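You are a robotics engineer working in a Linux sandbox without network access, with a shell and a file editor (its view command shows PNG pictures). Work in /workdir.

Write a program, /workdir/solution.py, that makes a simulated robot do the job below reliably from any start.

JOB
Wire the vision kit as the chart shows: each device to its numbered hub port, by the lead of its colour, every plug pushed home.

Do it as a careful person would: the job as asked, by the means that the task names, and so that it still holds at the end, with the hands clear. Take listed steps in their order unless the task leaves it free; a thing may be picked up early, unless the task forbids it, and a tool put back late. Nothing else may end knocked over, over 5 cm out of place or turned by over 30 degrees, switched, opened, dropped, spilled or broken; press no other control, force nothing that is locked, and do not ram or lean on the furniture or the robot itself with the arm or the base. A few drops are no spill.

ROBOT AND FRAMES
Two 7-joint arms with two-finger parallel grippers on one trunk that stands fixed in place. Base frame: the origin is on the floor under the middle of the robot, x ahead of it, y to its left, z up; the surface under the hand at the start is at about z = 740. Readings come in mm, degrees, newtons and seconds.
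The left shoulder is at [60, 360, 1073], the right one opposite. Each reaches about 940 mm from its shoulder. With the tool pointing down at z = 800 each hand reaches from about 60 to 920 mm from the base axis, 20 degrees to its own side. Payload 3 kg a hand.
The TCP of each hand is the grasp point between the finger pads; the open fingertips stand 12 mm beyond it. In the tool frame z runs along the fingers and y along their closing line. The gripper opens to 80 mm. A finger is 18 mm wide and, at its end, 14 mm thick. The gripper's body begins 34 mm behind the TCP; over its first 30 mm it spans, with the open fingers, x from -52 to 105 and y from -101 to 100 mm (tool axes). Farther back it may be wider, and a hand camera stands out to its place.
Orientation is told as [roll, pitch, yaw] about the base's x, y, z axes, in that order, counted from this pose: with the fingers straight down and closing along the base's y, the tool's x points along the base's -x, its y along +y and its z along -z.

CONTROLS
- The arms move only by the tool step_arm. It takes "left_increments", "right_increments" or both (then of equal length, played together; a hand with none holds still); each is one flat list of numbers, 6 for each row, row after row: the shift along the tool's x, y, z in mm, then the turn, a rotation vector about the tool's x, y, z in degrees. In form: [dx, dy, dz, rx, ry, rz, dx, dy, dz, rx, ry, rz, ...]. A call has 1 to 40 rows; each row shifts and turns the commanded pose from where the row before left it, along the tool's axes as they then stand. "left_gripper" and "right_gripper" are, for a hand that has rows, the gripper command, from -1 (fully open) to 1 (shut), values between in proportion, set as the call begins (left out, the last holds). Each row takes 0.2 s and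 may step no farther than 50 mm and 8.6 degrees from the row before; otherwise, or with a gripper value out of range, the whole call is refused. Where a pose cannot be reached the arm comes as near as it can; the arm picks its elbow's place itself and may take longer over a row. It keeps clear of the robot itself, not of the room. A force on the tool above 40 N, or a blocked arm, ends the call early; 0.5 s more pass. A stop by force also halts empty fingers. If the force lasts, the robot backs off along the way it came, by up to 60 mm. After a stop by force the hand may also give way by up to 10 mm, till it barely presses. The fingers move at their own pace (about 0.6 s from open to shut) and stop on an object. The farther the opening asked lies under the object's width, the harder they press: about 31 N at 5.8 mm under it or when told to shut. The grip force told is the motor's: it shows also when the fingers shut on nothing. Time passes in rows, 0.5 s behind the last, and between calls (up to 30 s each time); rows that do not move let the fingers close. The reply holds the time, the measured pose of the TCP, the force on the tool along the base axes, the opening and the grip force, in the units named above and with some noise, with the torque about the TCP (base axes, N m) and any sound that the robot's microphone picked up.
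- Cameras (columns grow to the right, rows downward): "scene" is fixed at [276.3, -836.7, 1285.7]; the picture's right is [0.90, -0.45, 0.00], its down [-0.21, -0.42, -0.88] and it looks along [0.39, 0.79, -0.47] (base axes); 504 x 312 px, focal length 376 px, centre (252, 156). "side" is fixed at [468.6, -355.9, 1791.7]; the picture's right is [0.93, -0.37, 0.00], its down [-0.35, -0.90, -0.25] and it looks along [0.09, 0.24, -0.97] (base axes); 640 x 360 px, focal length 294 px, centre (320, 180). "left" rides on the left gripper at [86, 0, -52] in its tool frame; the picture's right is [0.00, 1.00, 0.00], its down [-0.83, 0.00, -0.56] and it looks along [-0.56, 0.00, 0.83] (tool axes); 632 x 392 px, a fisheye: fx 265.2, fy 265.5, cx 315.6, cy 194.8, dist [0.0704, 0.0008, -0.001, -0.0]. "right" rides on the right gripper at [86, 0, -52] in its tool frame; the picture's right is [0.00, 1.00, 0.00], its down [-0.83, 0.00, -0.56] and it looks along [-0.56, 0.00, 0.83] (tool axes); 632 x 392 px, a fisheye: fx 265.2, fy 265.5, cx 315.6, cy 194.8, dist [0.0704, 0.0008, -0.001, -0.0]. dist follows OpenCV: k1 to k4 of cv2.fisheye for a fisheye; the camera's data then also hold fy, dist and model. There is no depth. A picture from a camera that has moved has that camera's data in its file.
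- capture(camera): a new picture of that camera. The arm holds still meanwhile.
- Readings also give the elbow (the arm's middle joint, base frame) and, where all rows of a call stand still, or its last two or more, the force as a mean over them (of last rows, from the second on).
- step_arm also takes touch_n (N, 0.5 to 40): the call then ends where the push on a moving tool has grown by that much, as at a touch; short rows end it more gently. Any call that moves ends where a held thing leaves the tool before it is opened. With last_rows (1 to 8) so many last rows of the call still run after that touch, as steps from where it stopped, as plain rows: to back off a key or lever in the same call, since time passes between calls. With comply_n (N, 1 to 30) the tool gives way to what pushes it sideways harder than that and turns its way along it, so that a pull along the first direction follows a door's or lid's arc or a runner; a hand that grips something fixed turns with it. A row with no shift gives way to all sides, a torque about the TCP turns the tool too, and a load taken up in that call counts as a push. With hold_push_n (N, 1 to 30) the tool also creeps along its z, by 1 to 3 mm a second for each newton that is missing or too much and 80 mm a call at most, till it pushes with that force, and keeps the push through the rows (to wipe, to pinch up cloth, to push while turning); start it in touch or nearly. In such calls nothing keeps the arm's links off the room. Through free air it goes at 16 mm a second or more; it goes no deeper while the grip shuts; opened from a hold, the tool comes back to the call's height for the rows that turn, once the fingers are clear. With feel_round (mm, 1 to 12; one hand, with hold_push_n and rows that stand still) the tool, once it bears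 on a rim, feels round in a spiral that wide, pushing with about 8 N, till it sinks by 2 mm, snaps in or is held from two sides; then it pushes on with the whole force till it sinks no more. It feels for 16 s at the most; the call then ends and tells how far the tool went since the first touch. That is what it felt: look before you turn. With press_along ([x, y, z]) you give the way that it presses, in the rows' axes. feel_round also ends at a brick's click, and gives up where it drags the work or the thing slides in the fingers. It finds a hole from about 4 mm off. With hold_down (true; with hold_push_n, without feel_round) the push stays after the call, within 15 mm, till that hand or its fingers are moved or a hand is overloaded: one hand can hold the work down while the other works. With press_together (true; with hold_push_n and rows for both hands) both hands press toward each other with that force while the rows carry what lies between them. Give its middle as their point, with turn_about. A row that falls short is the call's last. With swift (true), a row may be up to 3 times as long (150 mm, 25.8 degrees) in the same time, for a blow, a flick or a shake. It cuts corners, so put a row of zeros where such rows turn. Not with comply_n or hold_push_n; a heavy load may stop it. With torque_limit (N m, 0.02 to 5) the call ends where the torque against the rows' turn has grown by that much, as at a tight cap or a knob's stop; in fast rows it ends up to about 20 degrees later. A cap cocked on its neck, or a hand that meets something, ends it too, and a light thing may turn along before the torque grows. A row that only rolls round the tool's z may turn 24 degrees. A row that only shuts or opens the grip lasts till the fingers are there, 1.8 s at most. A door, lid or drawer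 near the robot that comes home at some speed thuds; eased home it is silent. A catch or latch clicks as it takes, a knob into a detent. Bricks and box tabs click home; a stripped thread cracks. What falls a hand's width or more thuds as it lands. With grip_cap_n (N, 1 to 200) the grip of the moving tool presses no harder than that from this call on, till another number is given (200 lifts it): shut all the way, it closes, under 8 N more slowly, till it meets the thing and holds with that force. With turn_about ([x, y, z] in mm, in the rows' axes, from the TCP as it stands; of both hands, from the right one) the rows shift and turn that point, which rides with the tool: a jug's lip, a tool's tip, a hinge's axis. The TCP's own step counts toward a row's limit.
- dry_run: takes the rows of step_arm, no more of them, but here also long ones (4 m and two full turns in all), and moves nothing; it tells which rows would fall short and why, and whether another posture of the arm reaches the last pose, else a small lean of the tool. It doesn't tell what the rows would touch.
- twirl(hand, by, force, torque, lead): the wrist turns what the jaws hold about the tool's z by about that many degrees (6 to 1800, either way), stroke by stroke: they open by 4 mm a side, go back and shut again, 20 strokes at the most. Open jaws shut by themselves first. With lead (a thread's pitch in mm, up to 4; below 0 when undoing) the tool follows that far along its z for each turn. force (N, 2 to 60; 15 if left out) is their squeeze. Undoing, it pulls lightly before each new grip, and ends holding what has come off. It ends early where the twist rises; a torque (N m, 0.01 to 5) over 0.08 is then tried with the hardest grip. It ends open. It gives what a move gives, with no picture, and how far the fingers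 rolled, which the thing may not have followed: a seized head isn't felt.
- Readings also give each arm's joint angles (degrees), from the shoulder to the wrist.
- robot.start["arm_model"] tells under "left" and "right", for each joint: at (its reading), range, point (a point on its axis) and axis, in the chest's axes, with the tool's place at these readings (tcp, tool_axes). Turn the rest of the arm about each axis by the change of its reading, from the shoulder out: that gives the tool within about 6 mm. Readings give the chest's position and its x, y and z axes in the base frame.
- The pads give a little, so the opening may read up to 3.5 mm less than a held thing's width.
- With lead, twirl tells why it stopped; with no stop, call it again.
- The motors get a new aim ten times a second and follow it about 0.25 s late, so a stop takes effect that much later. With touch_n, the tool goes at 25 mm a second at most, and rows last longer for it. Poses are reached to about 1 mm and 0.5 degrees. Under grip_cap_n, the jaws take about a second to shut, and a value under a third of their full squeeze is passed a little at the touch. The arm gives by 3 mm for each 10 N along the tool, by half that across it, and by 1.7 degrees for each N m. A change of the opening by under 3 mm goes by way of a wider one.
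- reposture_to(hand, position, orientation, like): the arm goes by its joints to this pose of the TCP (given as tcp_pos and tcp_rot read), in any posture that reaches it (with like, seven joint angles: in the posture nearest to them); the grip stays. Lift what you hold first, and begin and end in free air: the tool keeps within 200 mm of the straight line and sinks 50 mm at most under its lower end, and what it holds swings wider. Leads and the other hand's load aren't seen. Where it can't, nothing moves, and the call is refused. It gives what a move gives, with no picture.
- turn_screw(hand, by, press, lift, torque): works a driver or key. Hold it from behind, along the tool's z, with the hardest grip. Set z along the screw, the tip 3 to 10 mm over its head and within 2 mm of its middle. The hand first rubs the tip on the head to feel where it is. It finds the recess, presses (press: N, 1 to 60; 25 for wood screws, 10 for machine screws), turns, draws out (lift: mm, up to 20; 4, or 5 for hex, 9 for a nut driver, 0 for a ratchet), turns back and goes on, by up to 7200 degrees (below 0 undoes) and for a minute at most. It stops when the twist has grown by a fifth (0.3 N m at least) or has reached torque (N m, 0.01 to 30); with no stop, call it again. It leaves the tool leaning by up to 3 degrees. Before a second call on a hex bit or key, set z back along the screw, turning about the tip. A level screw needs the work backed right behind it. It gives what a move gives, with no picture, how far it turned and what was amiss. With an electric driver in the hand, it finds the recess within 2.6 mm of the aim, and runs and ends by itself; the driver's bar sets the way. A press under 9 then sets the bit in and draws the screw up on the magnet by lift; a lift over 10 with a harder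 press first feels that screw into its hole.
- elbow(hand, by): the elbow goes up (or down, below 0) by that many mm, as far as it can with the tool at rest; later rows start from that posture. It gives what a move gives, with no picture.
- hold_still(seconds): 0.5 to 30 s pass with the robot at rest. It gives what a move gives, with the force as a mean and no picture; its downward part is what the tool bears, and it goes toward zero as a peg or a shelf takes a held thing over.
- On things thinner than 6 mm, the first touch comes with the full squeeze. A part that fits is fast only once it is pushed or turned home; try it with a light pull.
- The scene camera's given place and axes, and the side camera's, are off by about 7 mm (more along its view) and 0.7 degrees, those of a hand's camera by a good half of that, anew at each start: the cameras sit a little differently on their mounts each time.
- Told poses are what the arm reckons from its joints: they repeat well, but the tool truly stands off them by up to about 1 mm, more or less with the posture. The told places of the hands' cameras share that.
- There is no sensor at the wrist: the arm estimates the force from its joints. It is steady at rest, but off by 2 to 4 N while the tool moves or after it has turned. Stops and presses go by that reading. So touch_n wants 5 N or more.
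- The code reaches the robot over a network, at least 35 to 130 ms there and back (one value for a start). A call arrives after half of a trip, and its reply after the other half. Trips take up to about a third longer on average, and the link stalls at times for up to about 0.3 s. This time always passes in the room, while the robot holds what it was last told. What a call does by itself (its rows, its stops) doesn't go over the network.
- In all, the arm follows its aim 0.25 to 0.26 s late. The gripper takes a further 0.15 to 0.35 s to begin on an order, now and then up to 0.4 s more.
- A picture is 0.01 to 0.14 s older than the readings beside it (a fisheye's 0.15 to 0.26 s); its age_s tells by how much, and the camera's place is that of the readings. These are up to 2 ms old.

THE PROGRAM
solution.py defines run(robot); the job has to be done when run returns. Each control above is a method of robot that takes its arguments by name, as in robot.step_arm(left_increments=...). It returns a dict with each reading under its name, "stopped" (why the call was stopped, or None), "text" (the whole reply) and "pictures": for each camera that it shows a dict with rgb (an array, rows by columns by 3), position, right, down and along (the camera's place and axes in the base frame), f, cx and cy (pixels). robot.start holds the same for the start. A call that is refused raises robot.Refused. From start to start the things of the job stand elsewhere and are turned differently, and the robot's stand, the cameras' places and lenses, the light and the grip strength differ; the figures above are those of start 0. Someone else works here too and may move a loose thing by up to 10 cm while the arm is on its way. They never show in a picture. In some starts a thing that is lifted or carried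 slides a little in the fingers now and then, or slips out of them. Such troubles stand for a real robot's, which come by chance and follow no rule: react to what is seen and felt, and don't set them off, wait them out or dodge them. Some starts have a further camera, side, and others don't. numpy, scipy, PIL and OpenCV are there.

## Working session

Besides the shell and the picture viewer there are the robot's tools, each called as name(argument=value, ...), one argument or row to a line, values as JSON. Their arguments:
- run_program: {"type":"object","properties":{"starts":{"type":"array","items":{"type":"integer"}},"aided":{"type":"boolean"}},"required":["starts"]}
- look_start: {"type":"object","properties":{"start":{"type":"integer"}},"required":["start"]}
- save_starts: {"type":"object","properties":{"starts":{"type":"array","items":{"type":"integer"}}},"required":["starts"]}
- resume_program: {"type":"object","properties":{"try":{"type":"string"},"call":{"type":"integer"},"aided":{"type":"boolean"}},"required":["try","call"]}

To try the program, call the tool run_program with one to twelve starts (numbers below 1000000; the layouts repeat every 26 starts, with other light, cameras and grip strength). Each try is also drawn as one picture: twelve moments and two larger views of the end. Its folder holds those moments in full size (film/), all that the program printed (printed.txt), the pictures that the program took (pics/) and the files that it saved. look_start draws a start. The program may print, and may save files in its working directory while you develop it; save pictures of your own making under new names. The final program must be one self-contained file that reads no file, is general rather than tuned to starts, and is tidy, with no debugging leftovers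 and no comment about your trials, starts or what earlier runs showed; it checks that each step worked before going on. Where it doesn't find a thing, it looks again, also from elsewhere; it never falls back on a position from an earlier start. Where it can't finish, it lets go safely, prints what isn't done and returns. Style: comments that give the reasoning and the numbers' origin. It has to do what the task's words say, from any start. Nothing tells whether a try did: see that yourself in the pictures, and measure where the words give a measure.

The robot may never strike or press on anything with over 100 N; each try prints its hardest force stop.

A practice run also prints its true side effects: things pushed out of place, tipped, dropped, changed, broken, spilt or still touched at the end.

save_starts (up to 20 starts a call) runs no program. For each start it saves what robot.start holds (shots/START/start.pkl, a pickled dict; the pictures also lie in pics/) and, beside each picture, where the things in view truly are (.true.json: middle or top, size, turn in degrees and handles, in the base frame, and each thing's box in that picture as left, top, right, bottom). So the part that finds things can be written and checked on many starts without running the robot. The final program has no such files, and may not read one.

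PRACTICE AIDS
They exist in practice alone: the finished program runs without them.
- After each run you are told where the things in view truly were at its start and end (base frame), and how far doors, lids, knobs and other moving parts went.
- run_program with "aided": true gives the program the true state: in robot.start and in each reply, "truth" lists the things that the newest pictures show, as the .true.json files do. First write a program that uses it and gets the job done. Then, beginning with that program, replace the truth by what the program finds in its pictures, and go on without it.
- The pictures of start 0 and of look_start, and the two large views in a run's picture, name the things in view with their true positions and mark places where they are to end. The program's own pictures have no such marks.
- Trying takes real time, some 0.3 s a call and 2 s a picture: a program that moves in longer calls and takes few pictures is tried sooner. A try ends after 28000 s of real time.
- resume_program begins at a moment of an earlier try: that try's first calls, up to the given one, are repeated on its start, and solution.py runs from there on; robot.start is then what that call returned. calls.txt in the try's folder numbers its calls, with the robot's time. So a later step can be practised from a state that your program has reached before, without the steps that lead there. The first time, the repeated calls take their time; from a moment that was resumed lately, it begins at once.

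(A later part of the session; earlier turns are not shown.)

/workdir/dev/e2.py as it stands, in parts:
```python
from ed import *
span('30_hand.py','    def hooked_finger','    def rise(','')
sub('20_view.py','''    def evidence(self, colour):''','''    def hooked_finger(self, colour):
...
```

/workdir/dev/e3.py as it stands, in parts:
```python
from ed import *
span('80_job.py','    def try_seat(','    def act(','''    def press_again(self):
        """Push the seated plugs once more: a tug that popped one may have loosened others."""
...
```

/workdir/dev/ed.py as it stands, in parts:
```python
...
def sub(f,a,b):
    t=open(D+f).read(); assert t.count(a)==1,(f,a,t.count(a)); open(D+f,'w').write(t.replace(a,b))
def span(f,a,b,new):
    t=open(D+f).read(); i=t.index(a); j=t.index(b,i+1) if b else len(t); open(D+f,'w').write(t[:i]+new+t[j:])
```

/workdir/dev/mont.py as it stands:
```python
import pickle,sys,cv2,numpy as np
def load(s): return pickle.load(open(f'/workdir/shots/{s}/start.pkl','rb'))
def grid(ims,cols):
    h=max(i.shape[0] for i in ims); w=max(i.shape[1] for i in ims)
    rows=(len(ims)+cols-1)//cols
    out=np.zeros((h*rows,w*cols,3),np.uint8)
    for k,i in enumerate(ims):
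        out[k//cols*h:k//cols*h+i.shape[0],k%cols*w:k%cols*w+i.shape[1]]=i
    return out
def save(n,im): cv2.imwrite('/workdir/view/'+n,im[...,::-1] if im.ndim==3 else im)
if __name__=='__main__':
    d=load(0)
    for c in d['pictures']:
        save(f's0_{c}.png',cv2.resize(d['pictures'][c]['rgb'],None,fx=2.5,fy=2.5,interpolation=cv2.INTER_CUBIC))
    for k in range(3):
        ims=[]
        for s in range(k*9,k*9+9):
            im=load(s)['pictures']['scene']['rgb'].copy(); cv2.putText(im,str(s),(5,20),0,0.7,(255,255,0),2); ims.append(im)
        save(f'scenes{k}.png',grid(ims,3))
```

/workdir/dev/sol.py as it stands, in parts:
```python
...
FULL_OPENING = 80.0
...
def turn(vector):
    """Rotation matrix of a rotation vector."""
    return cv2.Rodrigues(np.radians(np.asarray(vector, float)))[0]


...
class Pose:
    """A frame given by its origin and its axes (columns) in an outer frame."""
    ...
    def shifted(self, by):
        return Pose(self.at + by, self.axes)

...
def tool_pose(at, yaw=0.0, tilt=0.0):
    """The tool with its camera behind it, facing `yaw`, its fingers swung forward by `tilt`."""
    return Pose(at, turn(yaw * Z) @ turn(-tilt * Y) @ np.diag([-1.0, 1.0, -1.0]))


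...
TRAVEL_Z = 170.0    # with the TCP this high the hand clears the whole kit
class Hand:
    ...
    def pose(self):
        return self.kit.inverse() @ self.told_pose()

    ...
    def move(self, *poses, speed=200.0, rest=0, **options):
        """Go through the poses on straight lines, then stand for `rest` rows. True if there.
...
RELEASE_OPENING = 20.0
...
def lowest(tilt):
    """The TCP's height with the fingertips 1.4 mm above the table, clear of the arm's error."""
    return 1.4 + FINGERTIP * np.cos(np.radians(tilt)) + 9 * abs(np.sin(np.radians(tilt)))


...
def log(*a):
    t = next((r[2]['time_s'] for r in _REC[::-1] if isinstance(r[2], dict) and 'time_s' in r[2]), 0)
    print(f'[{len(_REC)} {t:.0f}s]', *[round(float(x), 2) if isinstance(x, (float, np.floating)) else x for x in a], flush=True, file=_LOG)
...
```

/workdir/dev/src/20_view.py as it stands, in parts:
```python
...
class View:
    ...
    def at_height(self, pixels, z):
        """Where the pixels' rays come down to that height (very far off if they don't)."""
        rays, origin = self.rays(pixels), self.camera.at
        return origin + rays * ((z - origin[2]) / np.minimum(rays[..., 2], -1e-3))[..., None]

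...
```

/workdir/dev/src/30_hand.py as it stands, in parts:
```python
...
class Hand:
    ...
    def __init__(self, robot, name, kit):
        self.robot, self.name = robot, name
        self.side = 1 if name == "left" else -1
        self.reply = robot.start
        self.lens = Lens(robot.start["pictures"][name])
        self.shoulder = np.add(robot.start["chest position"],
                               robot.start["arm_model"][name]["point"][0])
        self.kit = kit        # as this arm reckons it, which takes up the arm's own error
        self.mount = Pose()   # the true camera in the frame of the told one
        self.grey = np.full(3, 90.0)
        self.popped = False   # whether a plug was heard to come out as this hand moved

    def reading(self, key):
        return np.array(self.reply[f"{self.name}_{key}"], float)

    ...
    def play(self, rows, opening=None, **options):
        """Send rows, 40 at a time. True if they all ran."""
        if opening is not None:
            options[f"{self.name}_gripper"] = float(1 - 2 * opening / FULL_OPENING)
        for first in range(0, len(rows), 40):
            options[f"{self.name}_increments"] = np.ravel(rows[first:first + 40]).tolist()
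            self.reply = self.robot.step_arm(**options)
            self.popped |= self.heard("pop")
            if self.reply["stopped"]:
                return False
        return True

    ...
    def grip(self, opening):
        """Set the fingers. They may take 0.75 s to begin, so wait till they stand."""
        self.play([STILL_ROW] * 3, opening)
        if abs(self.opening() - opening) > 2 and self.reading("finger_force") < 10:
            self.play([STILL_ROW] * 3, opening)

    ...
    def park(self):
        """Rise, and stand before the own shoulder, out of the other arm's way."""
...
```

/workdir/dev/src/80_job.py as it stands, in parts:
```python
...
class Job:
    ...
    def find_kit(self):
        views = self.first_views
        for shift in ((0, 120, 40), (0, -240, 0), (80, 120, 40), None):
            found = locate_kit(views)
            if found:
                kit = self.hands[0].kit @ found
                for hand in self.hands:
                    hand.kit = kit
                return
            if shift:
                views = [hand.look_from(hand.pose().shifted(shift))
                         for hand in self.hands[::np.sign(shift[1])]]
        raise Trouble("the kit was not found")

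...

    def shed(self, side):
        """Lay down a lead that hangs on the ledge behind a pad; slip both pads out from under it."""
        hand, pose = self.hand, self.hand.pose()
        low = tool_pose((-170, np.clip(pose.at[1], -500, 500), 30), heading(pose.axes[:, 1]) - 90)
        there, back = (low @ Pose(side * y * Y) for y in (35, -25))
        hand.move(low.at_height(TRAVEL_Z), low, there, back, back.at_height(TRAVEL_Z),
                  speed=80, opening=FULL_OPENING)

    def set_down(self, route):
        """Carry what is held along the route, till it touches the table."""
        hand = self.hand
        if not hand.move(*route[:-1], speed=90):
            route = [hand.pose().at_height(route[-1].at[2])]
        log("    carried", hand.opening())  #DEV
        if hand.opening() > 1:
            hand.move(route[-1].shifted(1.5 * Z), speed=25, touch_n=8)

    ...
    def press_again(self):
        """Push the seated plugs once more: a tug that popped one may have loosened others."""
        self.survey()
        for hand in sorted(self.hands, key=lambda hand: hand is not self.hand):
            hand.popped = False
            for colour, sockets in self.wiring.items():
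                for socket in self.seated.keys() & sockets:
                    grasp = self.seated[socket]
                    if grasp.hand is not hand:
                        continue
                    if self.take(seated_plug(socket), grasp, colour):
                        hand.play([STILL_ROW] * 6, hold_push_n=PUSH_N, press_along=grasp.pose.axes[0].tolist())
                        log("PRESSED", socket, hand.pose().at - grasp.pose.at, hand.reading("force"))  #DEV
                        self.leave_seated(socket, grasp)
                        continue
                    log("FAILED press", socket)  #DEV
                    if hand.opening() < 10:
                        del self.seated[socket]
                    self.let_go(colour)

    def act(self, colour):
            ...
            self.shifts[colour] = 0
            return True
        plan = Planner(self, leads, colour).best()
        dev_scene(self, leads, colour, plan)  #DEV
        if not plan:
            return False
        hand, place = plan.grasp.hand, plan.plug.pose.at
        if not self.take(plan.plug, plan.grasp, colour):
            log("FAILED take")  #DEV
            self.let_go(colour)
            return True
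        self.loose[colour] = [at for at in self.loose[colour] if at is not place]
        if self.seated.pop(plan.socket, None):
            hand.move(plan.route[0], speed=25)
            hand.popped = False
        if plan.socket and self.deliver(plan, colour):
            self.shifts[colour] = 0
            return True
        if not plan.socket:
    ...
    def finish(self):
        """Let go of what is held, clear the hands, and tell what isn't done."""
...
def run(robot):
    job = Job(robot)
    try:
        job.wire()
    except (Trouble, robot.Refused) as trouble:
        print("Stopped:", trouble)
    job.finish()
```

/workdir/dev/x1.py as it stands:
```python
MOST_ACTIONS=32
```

```bash
cd /workdir/dev && cat ../runs/025_start23/log.txt ../runs/026_start13/log.txt ../runs/027_start22/log.txt; ls ../runs/027_start22/pics ../runs/025_start23/pics | grep png; cat pic.py
```

```text
[0 0s] ('015_start23', 102, 'blue') 0.9
[2 156s] hooked True
[6 164s] hooked True
[10 172s] hooked False
[12 174s] real 23.45 cpu 1.13
[0 0s] ('015_start13', 103, 'blue') 0.4
[2 155s] hooked True
[6 163s] hooked False
[8 165s] real 13.59 cpu 1.17
[0 0s] ('016_start22', 277, 'red') 0.9
[2 471s] hooked True
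[6 479s] hooked True
[10 487s] hooked True
[14 494s] hooked True
[17 503s] real 37.66 cpu 1.47
127_right.png
128_scene.png
131_right.png
132_scene.png
135_right.png
136_scene.png
319_left.png
320_scene.png
323_left.png
324_scene.png
327_left.png
328_scene.png
331_left.png
332_scene.png
import sys,pickle,glob,cv2,numpy as np
from mont import grid
def pics(run):
    st,rec=pickle.load(open(f'/workdir/runs/{run}/rec.pkl','rb'))
    fs=sorted(glob.glob(f'/workdir/runs/{run}/pics/*.png'),key=lambda f:int(f.split('/')[-1].split('_')[0]))
    idx=[i+1 for i,r in enumerate(rec) if r[0]=='capture']
    return dict(zip(idx,fs[len(fs)-len(idx):]))
if __name__=='__main__':
    ims=[]
    for a in sys.argv[1:]:
        run,lo,hi=a.split(':')
        for i,f in pics(run).items():
            if int(lo)<=i<=int(hi):
                im=cv2.resize(cv2.imread(f),(632,392)); im=cv2.convertScaleAbs(im,alpha=1.4); cv2.putText(im,f'{run} {i}',(5,20),0,.6,(255,255,255)); ims.append(cv2.resize(im,None,fx=.8,fy=.8,interpolation=cv2.INTER_AREA))
    cv2.imwrite('/workdir/view/a.png',grid(ims,min(3,len(ims))))
```

View /workdir/runs/027_start22/film.png

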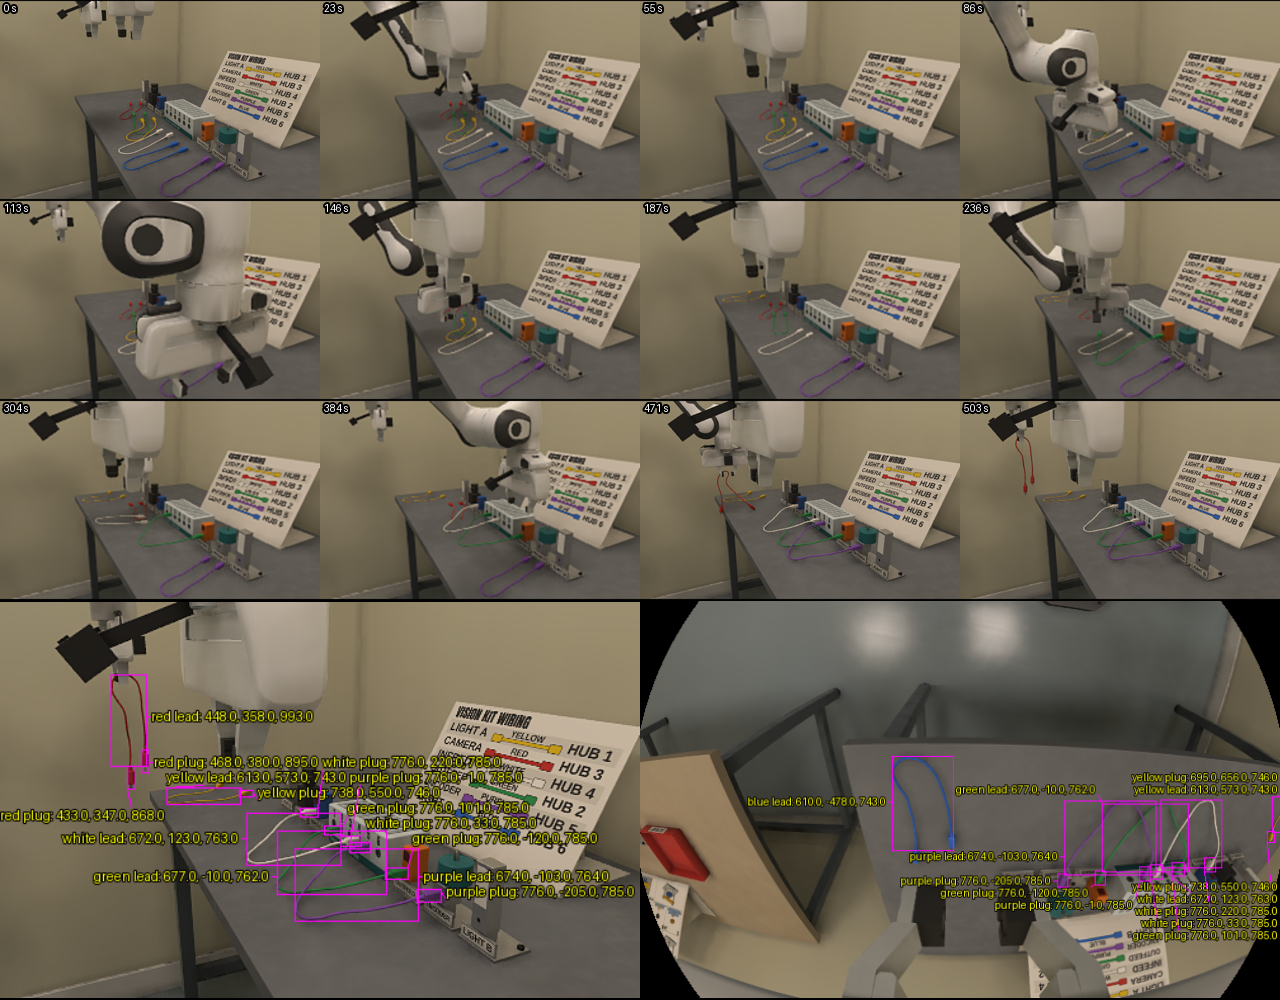

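```bash
cd /workdir/dev && python3 pic.py 027_start22:1:11 025_start23:1:11
```

```text
(no output)
```

View /workdir/view/a.png

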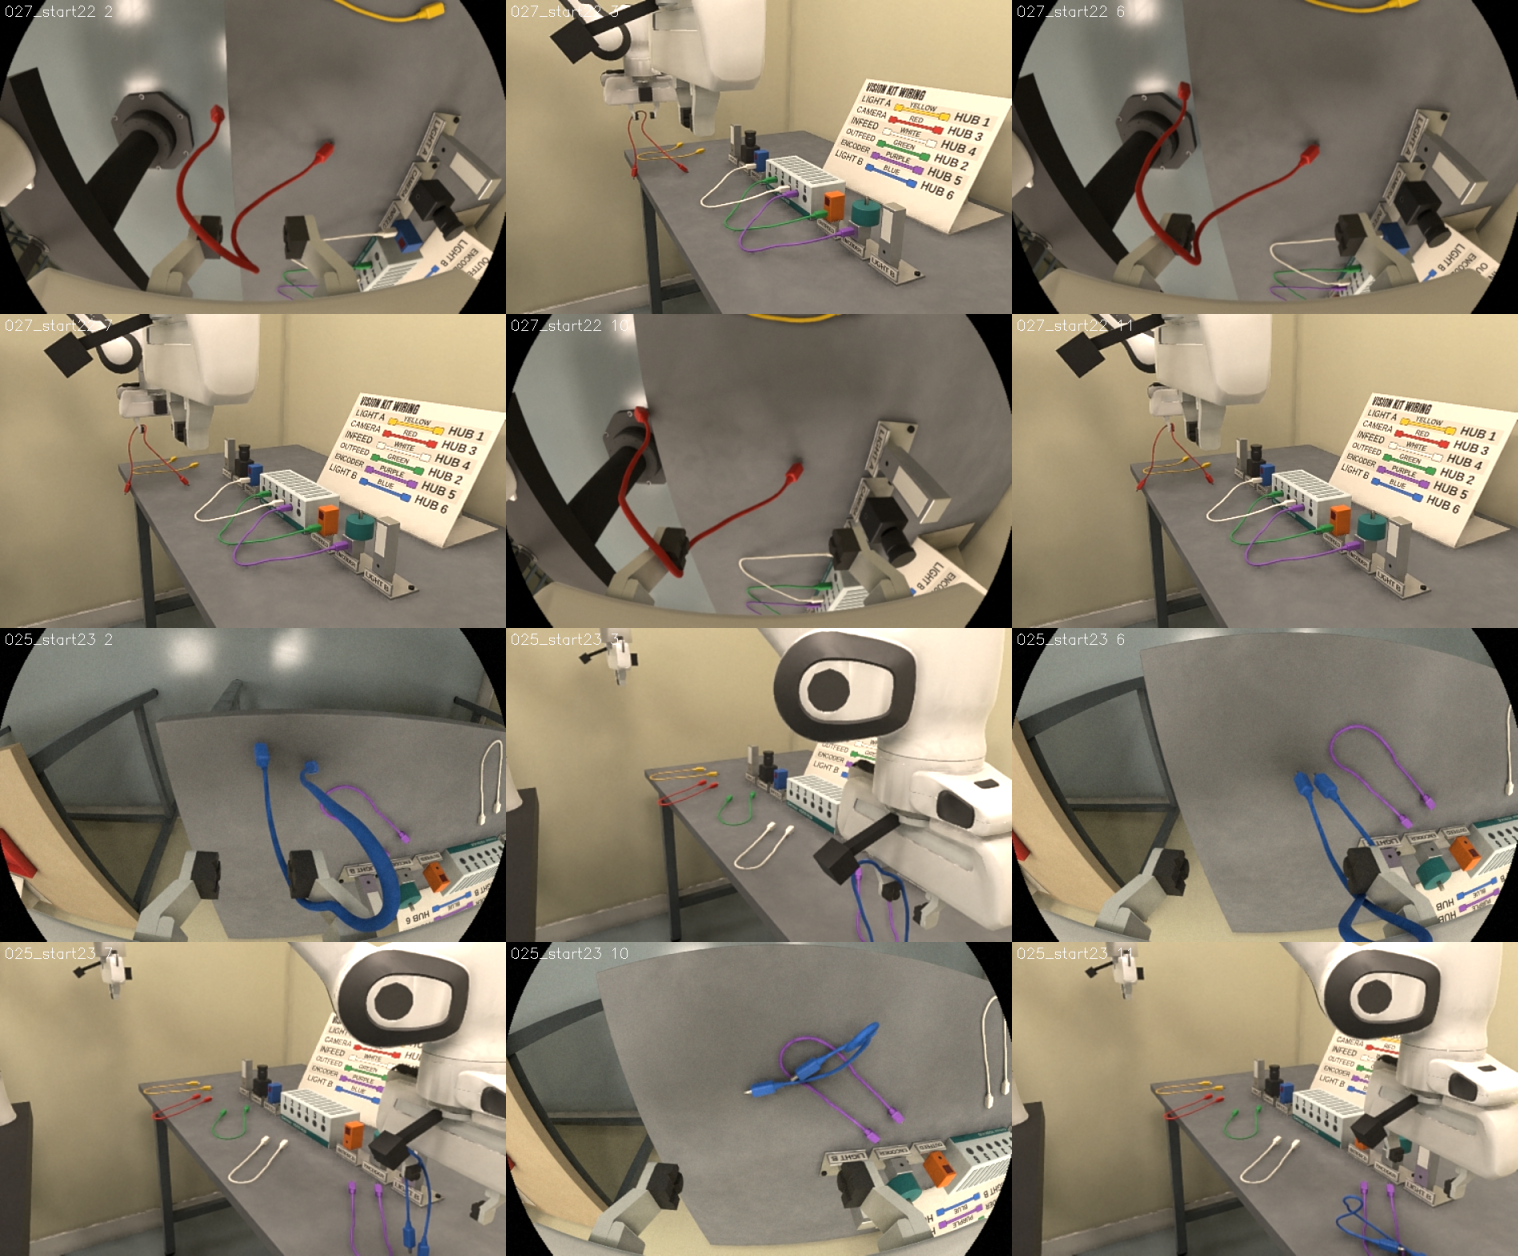

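```bash
cd /workdir/dev && python3 - <<'E'
from ed import *
span('80_job.py','    def shed(','    def set_down(','''    def shed(self, side):
        """Tip a lead off the ledge behind the pad of the finger on that side.

        At 65 degrees it slips on the rubber, and still falls clear of the lower finger.
        """
        level = tool_pose((-150, np.clip(self.hand.pose().at[1], -450, 450), TRAVEL_Z))
        rolled = level @ Pose(axes=turn(-65 * side * X))
        self.hand.move(level, rolled, rolled.shifted(-40 * Z), rolled, level, speed=120,
                       opening=FULL_OPENING)

''')
E
./build.sh dev/xr.py
```

```text
(no output)
```

resume_program(
  try="runs/015_start23",
  call=102,
)

```text
start 23: the program ran to its end; ended at 166 s after 8 calls; force stops 0; side effects: none; picture: runs/028_start23/film.png
truly, at the start (base frame, mm): yellow lead middle [616.0, -10.0, 743.0]; yellow plug middle [717.0, 51.0, 746.0], turned -71.0 degrees; yellow plug middle [733.0, 6.0, 746.0], turned -71.0 degrees; red lead middle [551.0, 212.0, 743.0]; red plug middle [643.0, 287.0, 746.0], turned -62.0 degrees; red plug middle [665.0, 245.0, 746.0], turned -62.0 degrees; white lead middle [599.0, -200.0, 743.0]; white plug middle [675.0, -111.0, 746.0], turned -52.0 degrees; white plug middle [705.0, -149.0, 746.0], turned -52.0 degrees; green lead middle [673.0, 17.0, 748.0]; green plug middle [695.0, 130.0, 746.0], turned -23.0 degrees; green plug middle [739.0, 112.0, 746.0], turned -23.0 degrees; purple lead middle [665.0, -479.0, 743.0]; purple plug middle [719.0, -374.0, 746.0], turned -39.0 degrees; purple plug middle [756.0, -404.0, 746.0], turned -39.0 degrees; blue lead middle [633.0, -365.0, 743.0]
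truly, at the end (base frame, mm): yellow lead middle [585.0, 421.0, 743.0]; yellow plug middle [687.0, 438.0, 746.0], turned -111.0 degrees; yellow plug middle [706.0, 361.0, 746.0], turned -105.0 degrees; red lead middle [551.0, 212.0, 743.0]; red plug middle [643.0, 287.0, 746.0], turned -62.0 degrees; red plug middle [665.0, 245.0, 746.0], turned -62.0 degrees; white lead middle [599.0, -200.0, 743.0]; white plug middle [675.0, -111.0, 746.0], turned -52.0 degrees; white plug middle [705.0, -149.0, 746.0], turned -52.0 degrees; green lead middle [642.0, 16.0, 746.0]; green plug middle [661.0, 113.0, 746.0], turned -39.0 degrees; green plug middle [737.0, 112.0, 747.0], turned -38.0 degrees; purple lead middle [665.0, -479.0, 743.0]; purple plug middle [719.0, -374.0, 746.0], turned -39.0 degrees; purple plug middle [756.0, -404.0, 746.0], turned -39.0 degrees; blue lead middle [570.0, -416.0, 745.0]
Not done: yellow plug in LIGHT A, yellow plug in HUB 1, red plug in CAMERA, red plug in HUB 3, white plug in INFEED, white plug in HUB 4, green plug in OUTFEED, green plug in HUB 2, purple plug in ENCODER, purple plug in HUB 5, blue plug in LIGHT B, blue plug in HUB 6
```

resume_program(
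  try="runs/015_start13",
  call=103,
)

```text
start 13: the program ran to its end; ended at 164 s after 8 calls; force stops 0; side effects: none; picture: runs/029_start13/film.png
truly, at the start (base frame, mm): yellow lead middle [628.0, -4.0, 743.0]; yellow plug middle [720.0, 70.0, 746.0], turned -63.0 degrees; yellow plug middle [742.0, 28.0, 746.0], turned -63.0 degrees; red lead middle [684.0, 228.0, 743.0]; red plug middle [699.0, 346.0, 746.0], turned -19.0 degrees; red plug middle [744.0, 330.0, 746.0], turned -19.0 degrees; white lead middle [612.0, -154.0, 743.0]; white plug middle [687.0, -63.0, 746.0], turned -51.0 degrees; white plug middle [717.0, -100.0, 746.0], turned -51.0 degrees; green lead middle [570.0, 112.0, 743.0]; green plug middle [668.0, 177.0, 746.0], turned -68.0 degrees; green plug middle [686.0, 132.0, 746.0], turned -68.0 degrees; purple lead middle [688.0, -457.0, 743.0]; purple plug middle [723.0, -344.0, 746.0], turned -29.0 degrees; purple plug middle [765.0, -368.0, 746.0], turned -29.0 degrees; blue lead middle [615.0, -274.0, 743.0]
truly, at the end (base frame, mm): yellow lead middle [585.0, 471.0, 743.0]; yellow plug middle [683.0, 474.0, 746.0], turned -122.0 degrees; yellow plug middle [705.0, 411.0, 746.0], turned -102.0 degrees; red lead middle [684.0, 228.0, 743.0]; red plug middle [699.0, 346.0, 746.0], turned -19.0 degrees; red plug middle [744.0, 330.0, 746.0], turned -19.0 degrees; white lead middle [612.0, -154.0, 743.0]; white plug middle [687.0, -63.0, 746.0], turned -51.0 degrees; white plug middle [717.0, -100.0, 746.0], turned -51.0 degrees; green lead middle [570.0, 112.0, 743.0]; green plug middle [668.0, 177.0, 746.0], turned -68.0 degrees; green plug middle [686.0, 132.0, 746.0], turned -68.0 degrees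; purple lead middle [688.0, -457.0, 743.0]; purple plug middle [723.0, -344.0, 746.0], turned -29.0 degrees; purple plug middle [765.0, -368.0, 746.0], turned -29.0 degrees; blue lead middle [673.0, -606.0, 752.0]
Not done: yellow plug in LIGHT A, yellow plug in HUB 1, red plug in CAMERA, red plug in HUB 3, white plug in INFEED, white plug in HUB 4, green plug in OUTFEED, green plug in HUB 2, purple plug in ENCODER, purple plug in HUB 5, blue plug in LIGHT B, blue plug in HUB 6
```

resume_program(
  try="runs/016_start22",
  call=277,
)

```text
start 22: the program ran to its end; ended at 489 s after 12 calls; force stops 0; side effects: none; picture: runs/030_start22/film.png
truly, at the start (base frame, mm): yellow lead middle [661.0, 79.0, 744.0]; yellow plug middle [699.0, 174.0, 746.0], turned -12.0 degrees; yellow plug middle [746.0, 165.0, 746.0], turned -12.0 degrees; red lead middle [693.0, 303.0, 743.0]; red plug middle [730.0, 404.0, 746.0], turned -14.0 degrees; red plug middle [776.0, 393.0, 746.0], turned -14.0 degrees; white lead middle [619.0, -15.0, 743.0]; white plug middle [719.0, 49.0, 746.0], turned -69.0 degrees; white plug middle [736.0, 4.0, 746.0], turned -69.0 degrees; green lead middle [679.0, 141.0, 743.0]; green plug middle [693.0, 258.0, 746.0], turned -18.0 degrees; green plug middle [738.0, 243.0, 746.0], turned -18.0 degrees; purple lead middle [650.0, -253.0, 743.0]; purple plug middle [752.0, -194.0, 746.0], turned -72.0 degrees; purple plug middle [767.0, -240.0, 747.0], turned -72.0 degrees; blue lead middle [606.0, -111.0, 743.0]
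truly, at the end (base frame, mm): yellow lead middle [613.0, 573.0, 743.0]; yellow plug middle [695.0, 656.0, 746.0], turned -40.0 degrees; yellow plug middle [738.0, 550.0, 746.0], turned -60.0 degrees; red lead middle [731.0, 349.0, 773.0]; red plug middle [620.0, 369.0, 746.0], turned -49.0 degrees; red plug middle [650.0, 371.0, 748.0], turned 162.0 degrees; white lead middle [672.0, 123.0, 763.0]; white plug middle [776.0, 220.0, 785.0], turned -90.0 degrees; white plug middle [776.0, 33.0, 785.0], turned -90.0 degrees; green lead middle [677.0, -10.0, 762.0]; green plug middle [776.0, 101.0, 785.0], turned -89.0 degrees; green plug middle [776.0, -120.0, 785.0], turned -90.0 degrees; purple lead middle [674.0, -103.0, 764.0]; purple plug middle [776.0, -1.0, 785.0], turned -90.0 degrees; purple plug middle [776.0, -205.0, 785.0], turned -90.0 degrees; blue lead middle [610.0, -478.0, 743.0]
Not done: yellow plug in LIGHT A, yellow plug in HUB 1, red plug in CAMERA, red plug in HUB 3, blue plug in LIGHT B, blue plug in HUB 6
```

```bash
cd /workdir/dev && cat ../runs/028*/log.txt ../runs/029*/log.txt ../runs/030*/log.txt; python3 pic.py 028_start23:5:20 029_start13:5:20 030_start22:5:20
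```

```text
[0 0s] ('015_start23', 102, 'blue') 0.9
[2 156s] hooked True
[6 164s] hooked False
[8 166s] real 12.89 cpu 0.96
[0 0s] ('015_start13', 103, 'blue') 0.4
[2 154s] hooked True
[6 162s] hooked False
[8 164s] real 11.46 cpu 1.04
[0 0s] ('016_start22', 277, 'red') 0.9
[2 471s] hooked True
[6 480s] hooked True
[10 487s] hooked False
[12 489s] real 20.29 cpu 1.15
```

```bash
cd /workdir/dev && python3 - <<'E'
from ed import *
import re
sub('80_job.py','level = tool_pose((-150,','level = tool_pose((-170,')
for f in ('30_hand.py','80_job.py'):
    t=open('src/'+f).read().replace('popped |=','jolted |=').replace('hand.popped','hand.jolted').replace('self.popped = False   # whether a plug was heard to come out as this hand moved','self.jolted = False   # whether this hand may have loosened a seated plug'); open('src/'+f,'w').write(t)
sub('80_job.py','''            log("FAILED take")  #DEV
''','''            log("FAILED take")  #DEV
            hand.jolted |= plan.socket in self.seated
''')
sub('80_job.py','''        for hand in self.hands:
            hand.park()
        missing''','''        for hand in self.hands:
            if hand.reading("finger_force") > 10:
                hand.move(hand.pose().at_height(lowest(28)), touch_n=8)
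                hand.grip(RELEASE_OPENING)
            hand.park()
        missing''')
sub('80_job.py','''        print("Stopped:", trouble)
    job.finish()''','''        print("Stopped:", trouble)
    finally:
        job.finish()''')
E
grep -n "popped\|jolted" src/*.py; ./build.sh dev/x1.py; python3 -c "
print([26*(1000+37*i)+l for i,l in enumerate((1,2,7,8,9,13,14,17,18,19,21,23))])"
```

```text
src/30_hand.py:23:        self.jolted = False   # whether this hand may have loosened a seated plug
src/30_hand.py:62:            self.jolted |= self.heard("pop")
src/80_job.py:259:        """Push the seated plugs once more: a tug that popped one may have loosened others."""
src/80_job.py:262:            hand.jolted = False
src/80_job.py:293:            hand.jolted |= plan.socket in self.seated
src/80_job.py:299:            hand.jolted = False
src/80_job.py:318:            if any(hand.jolted for hand in self.hands):
[26001, 26964, 27931, 28894, 29857, 30823, 31786, 32751, 33714, 34677, 35641, 36605]
```

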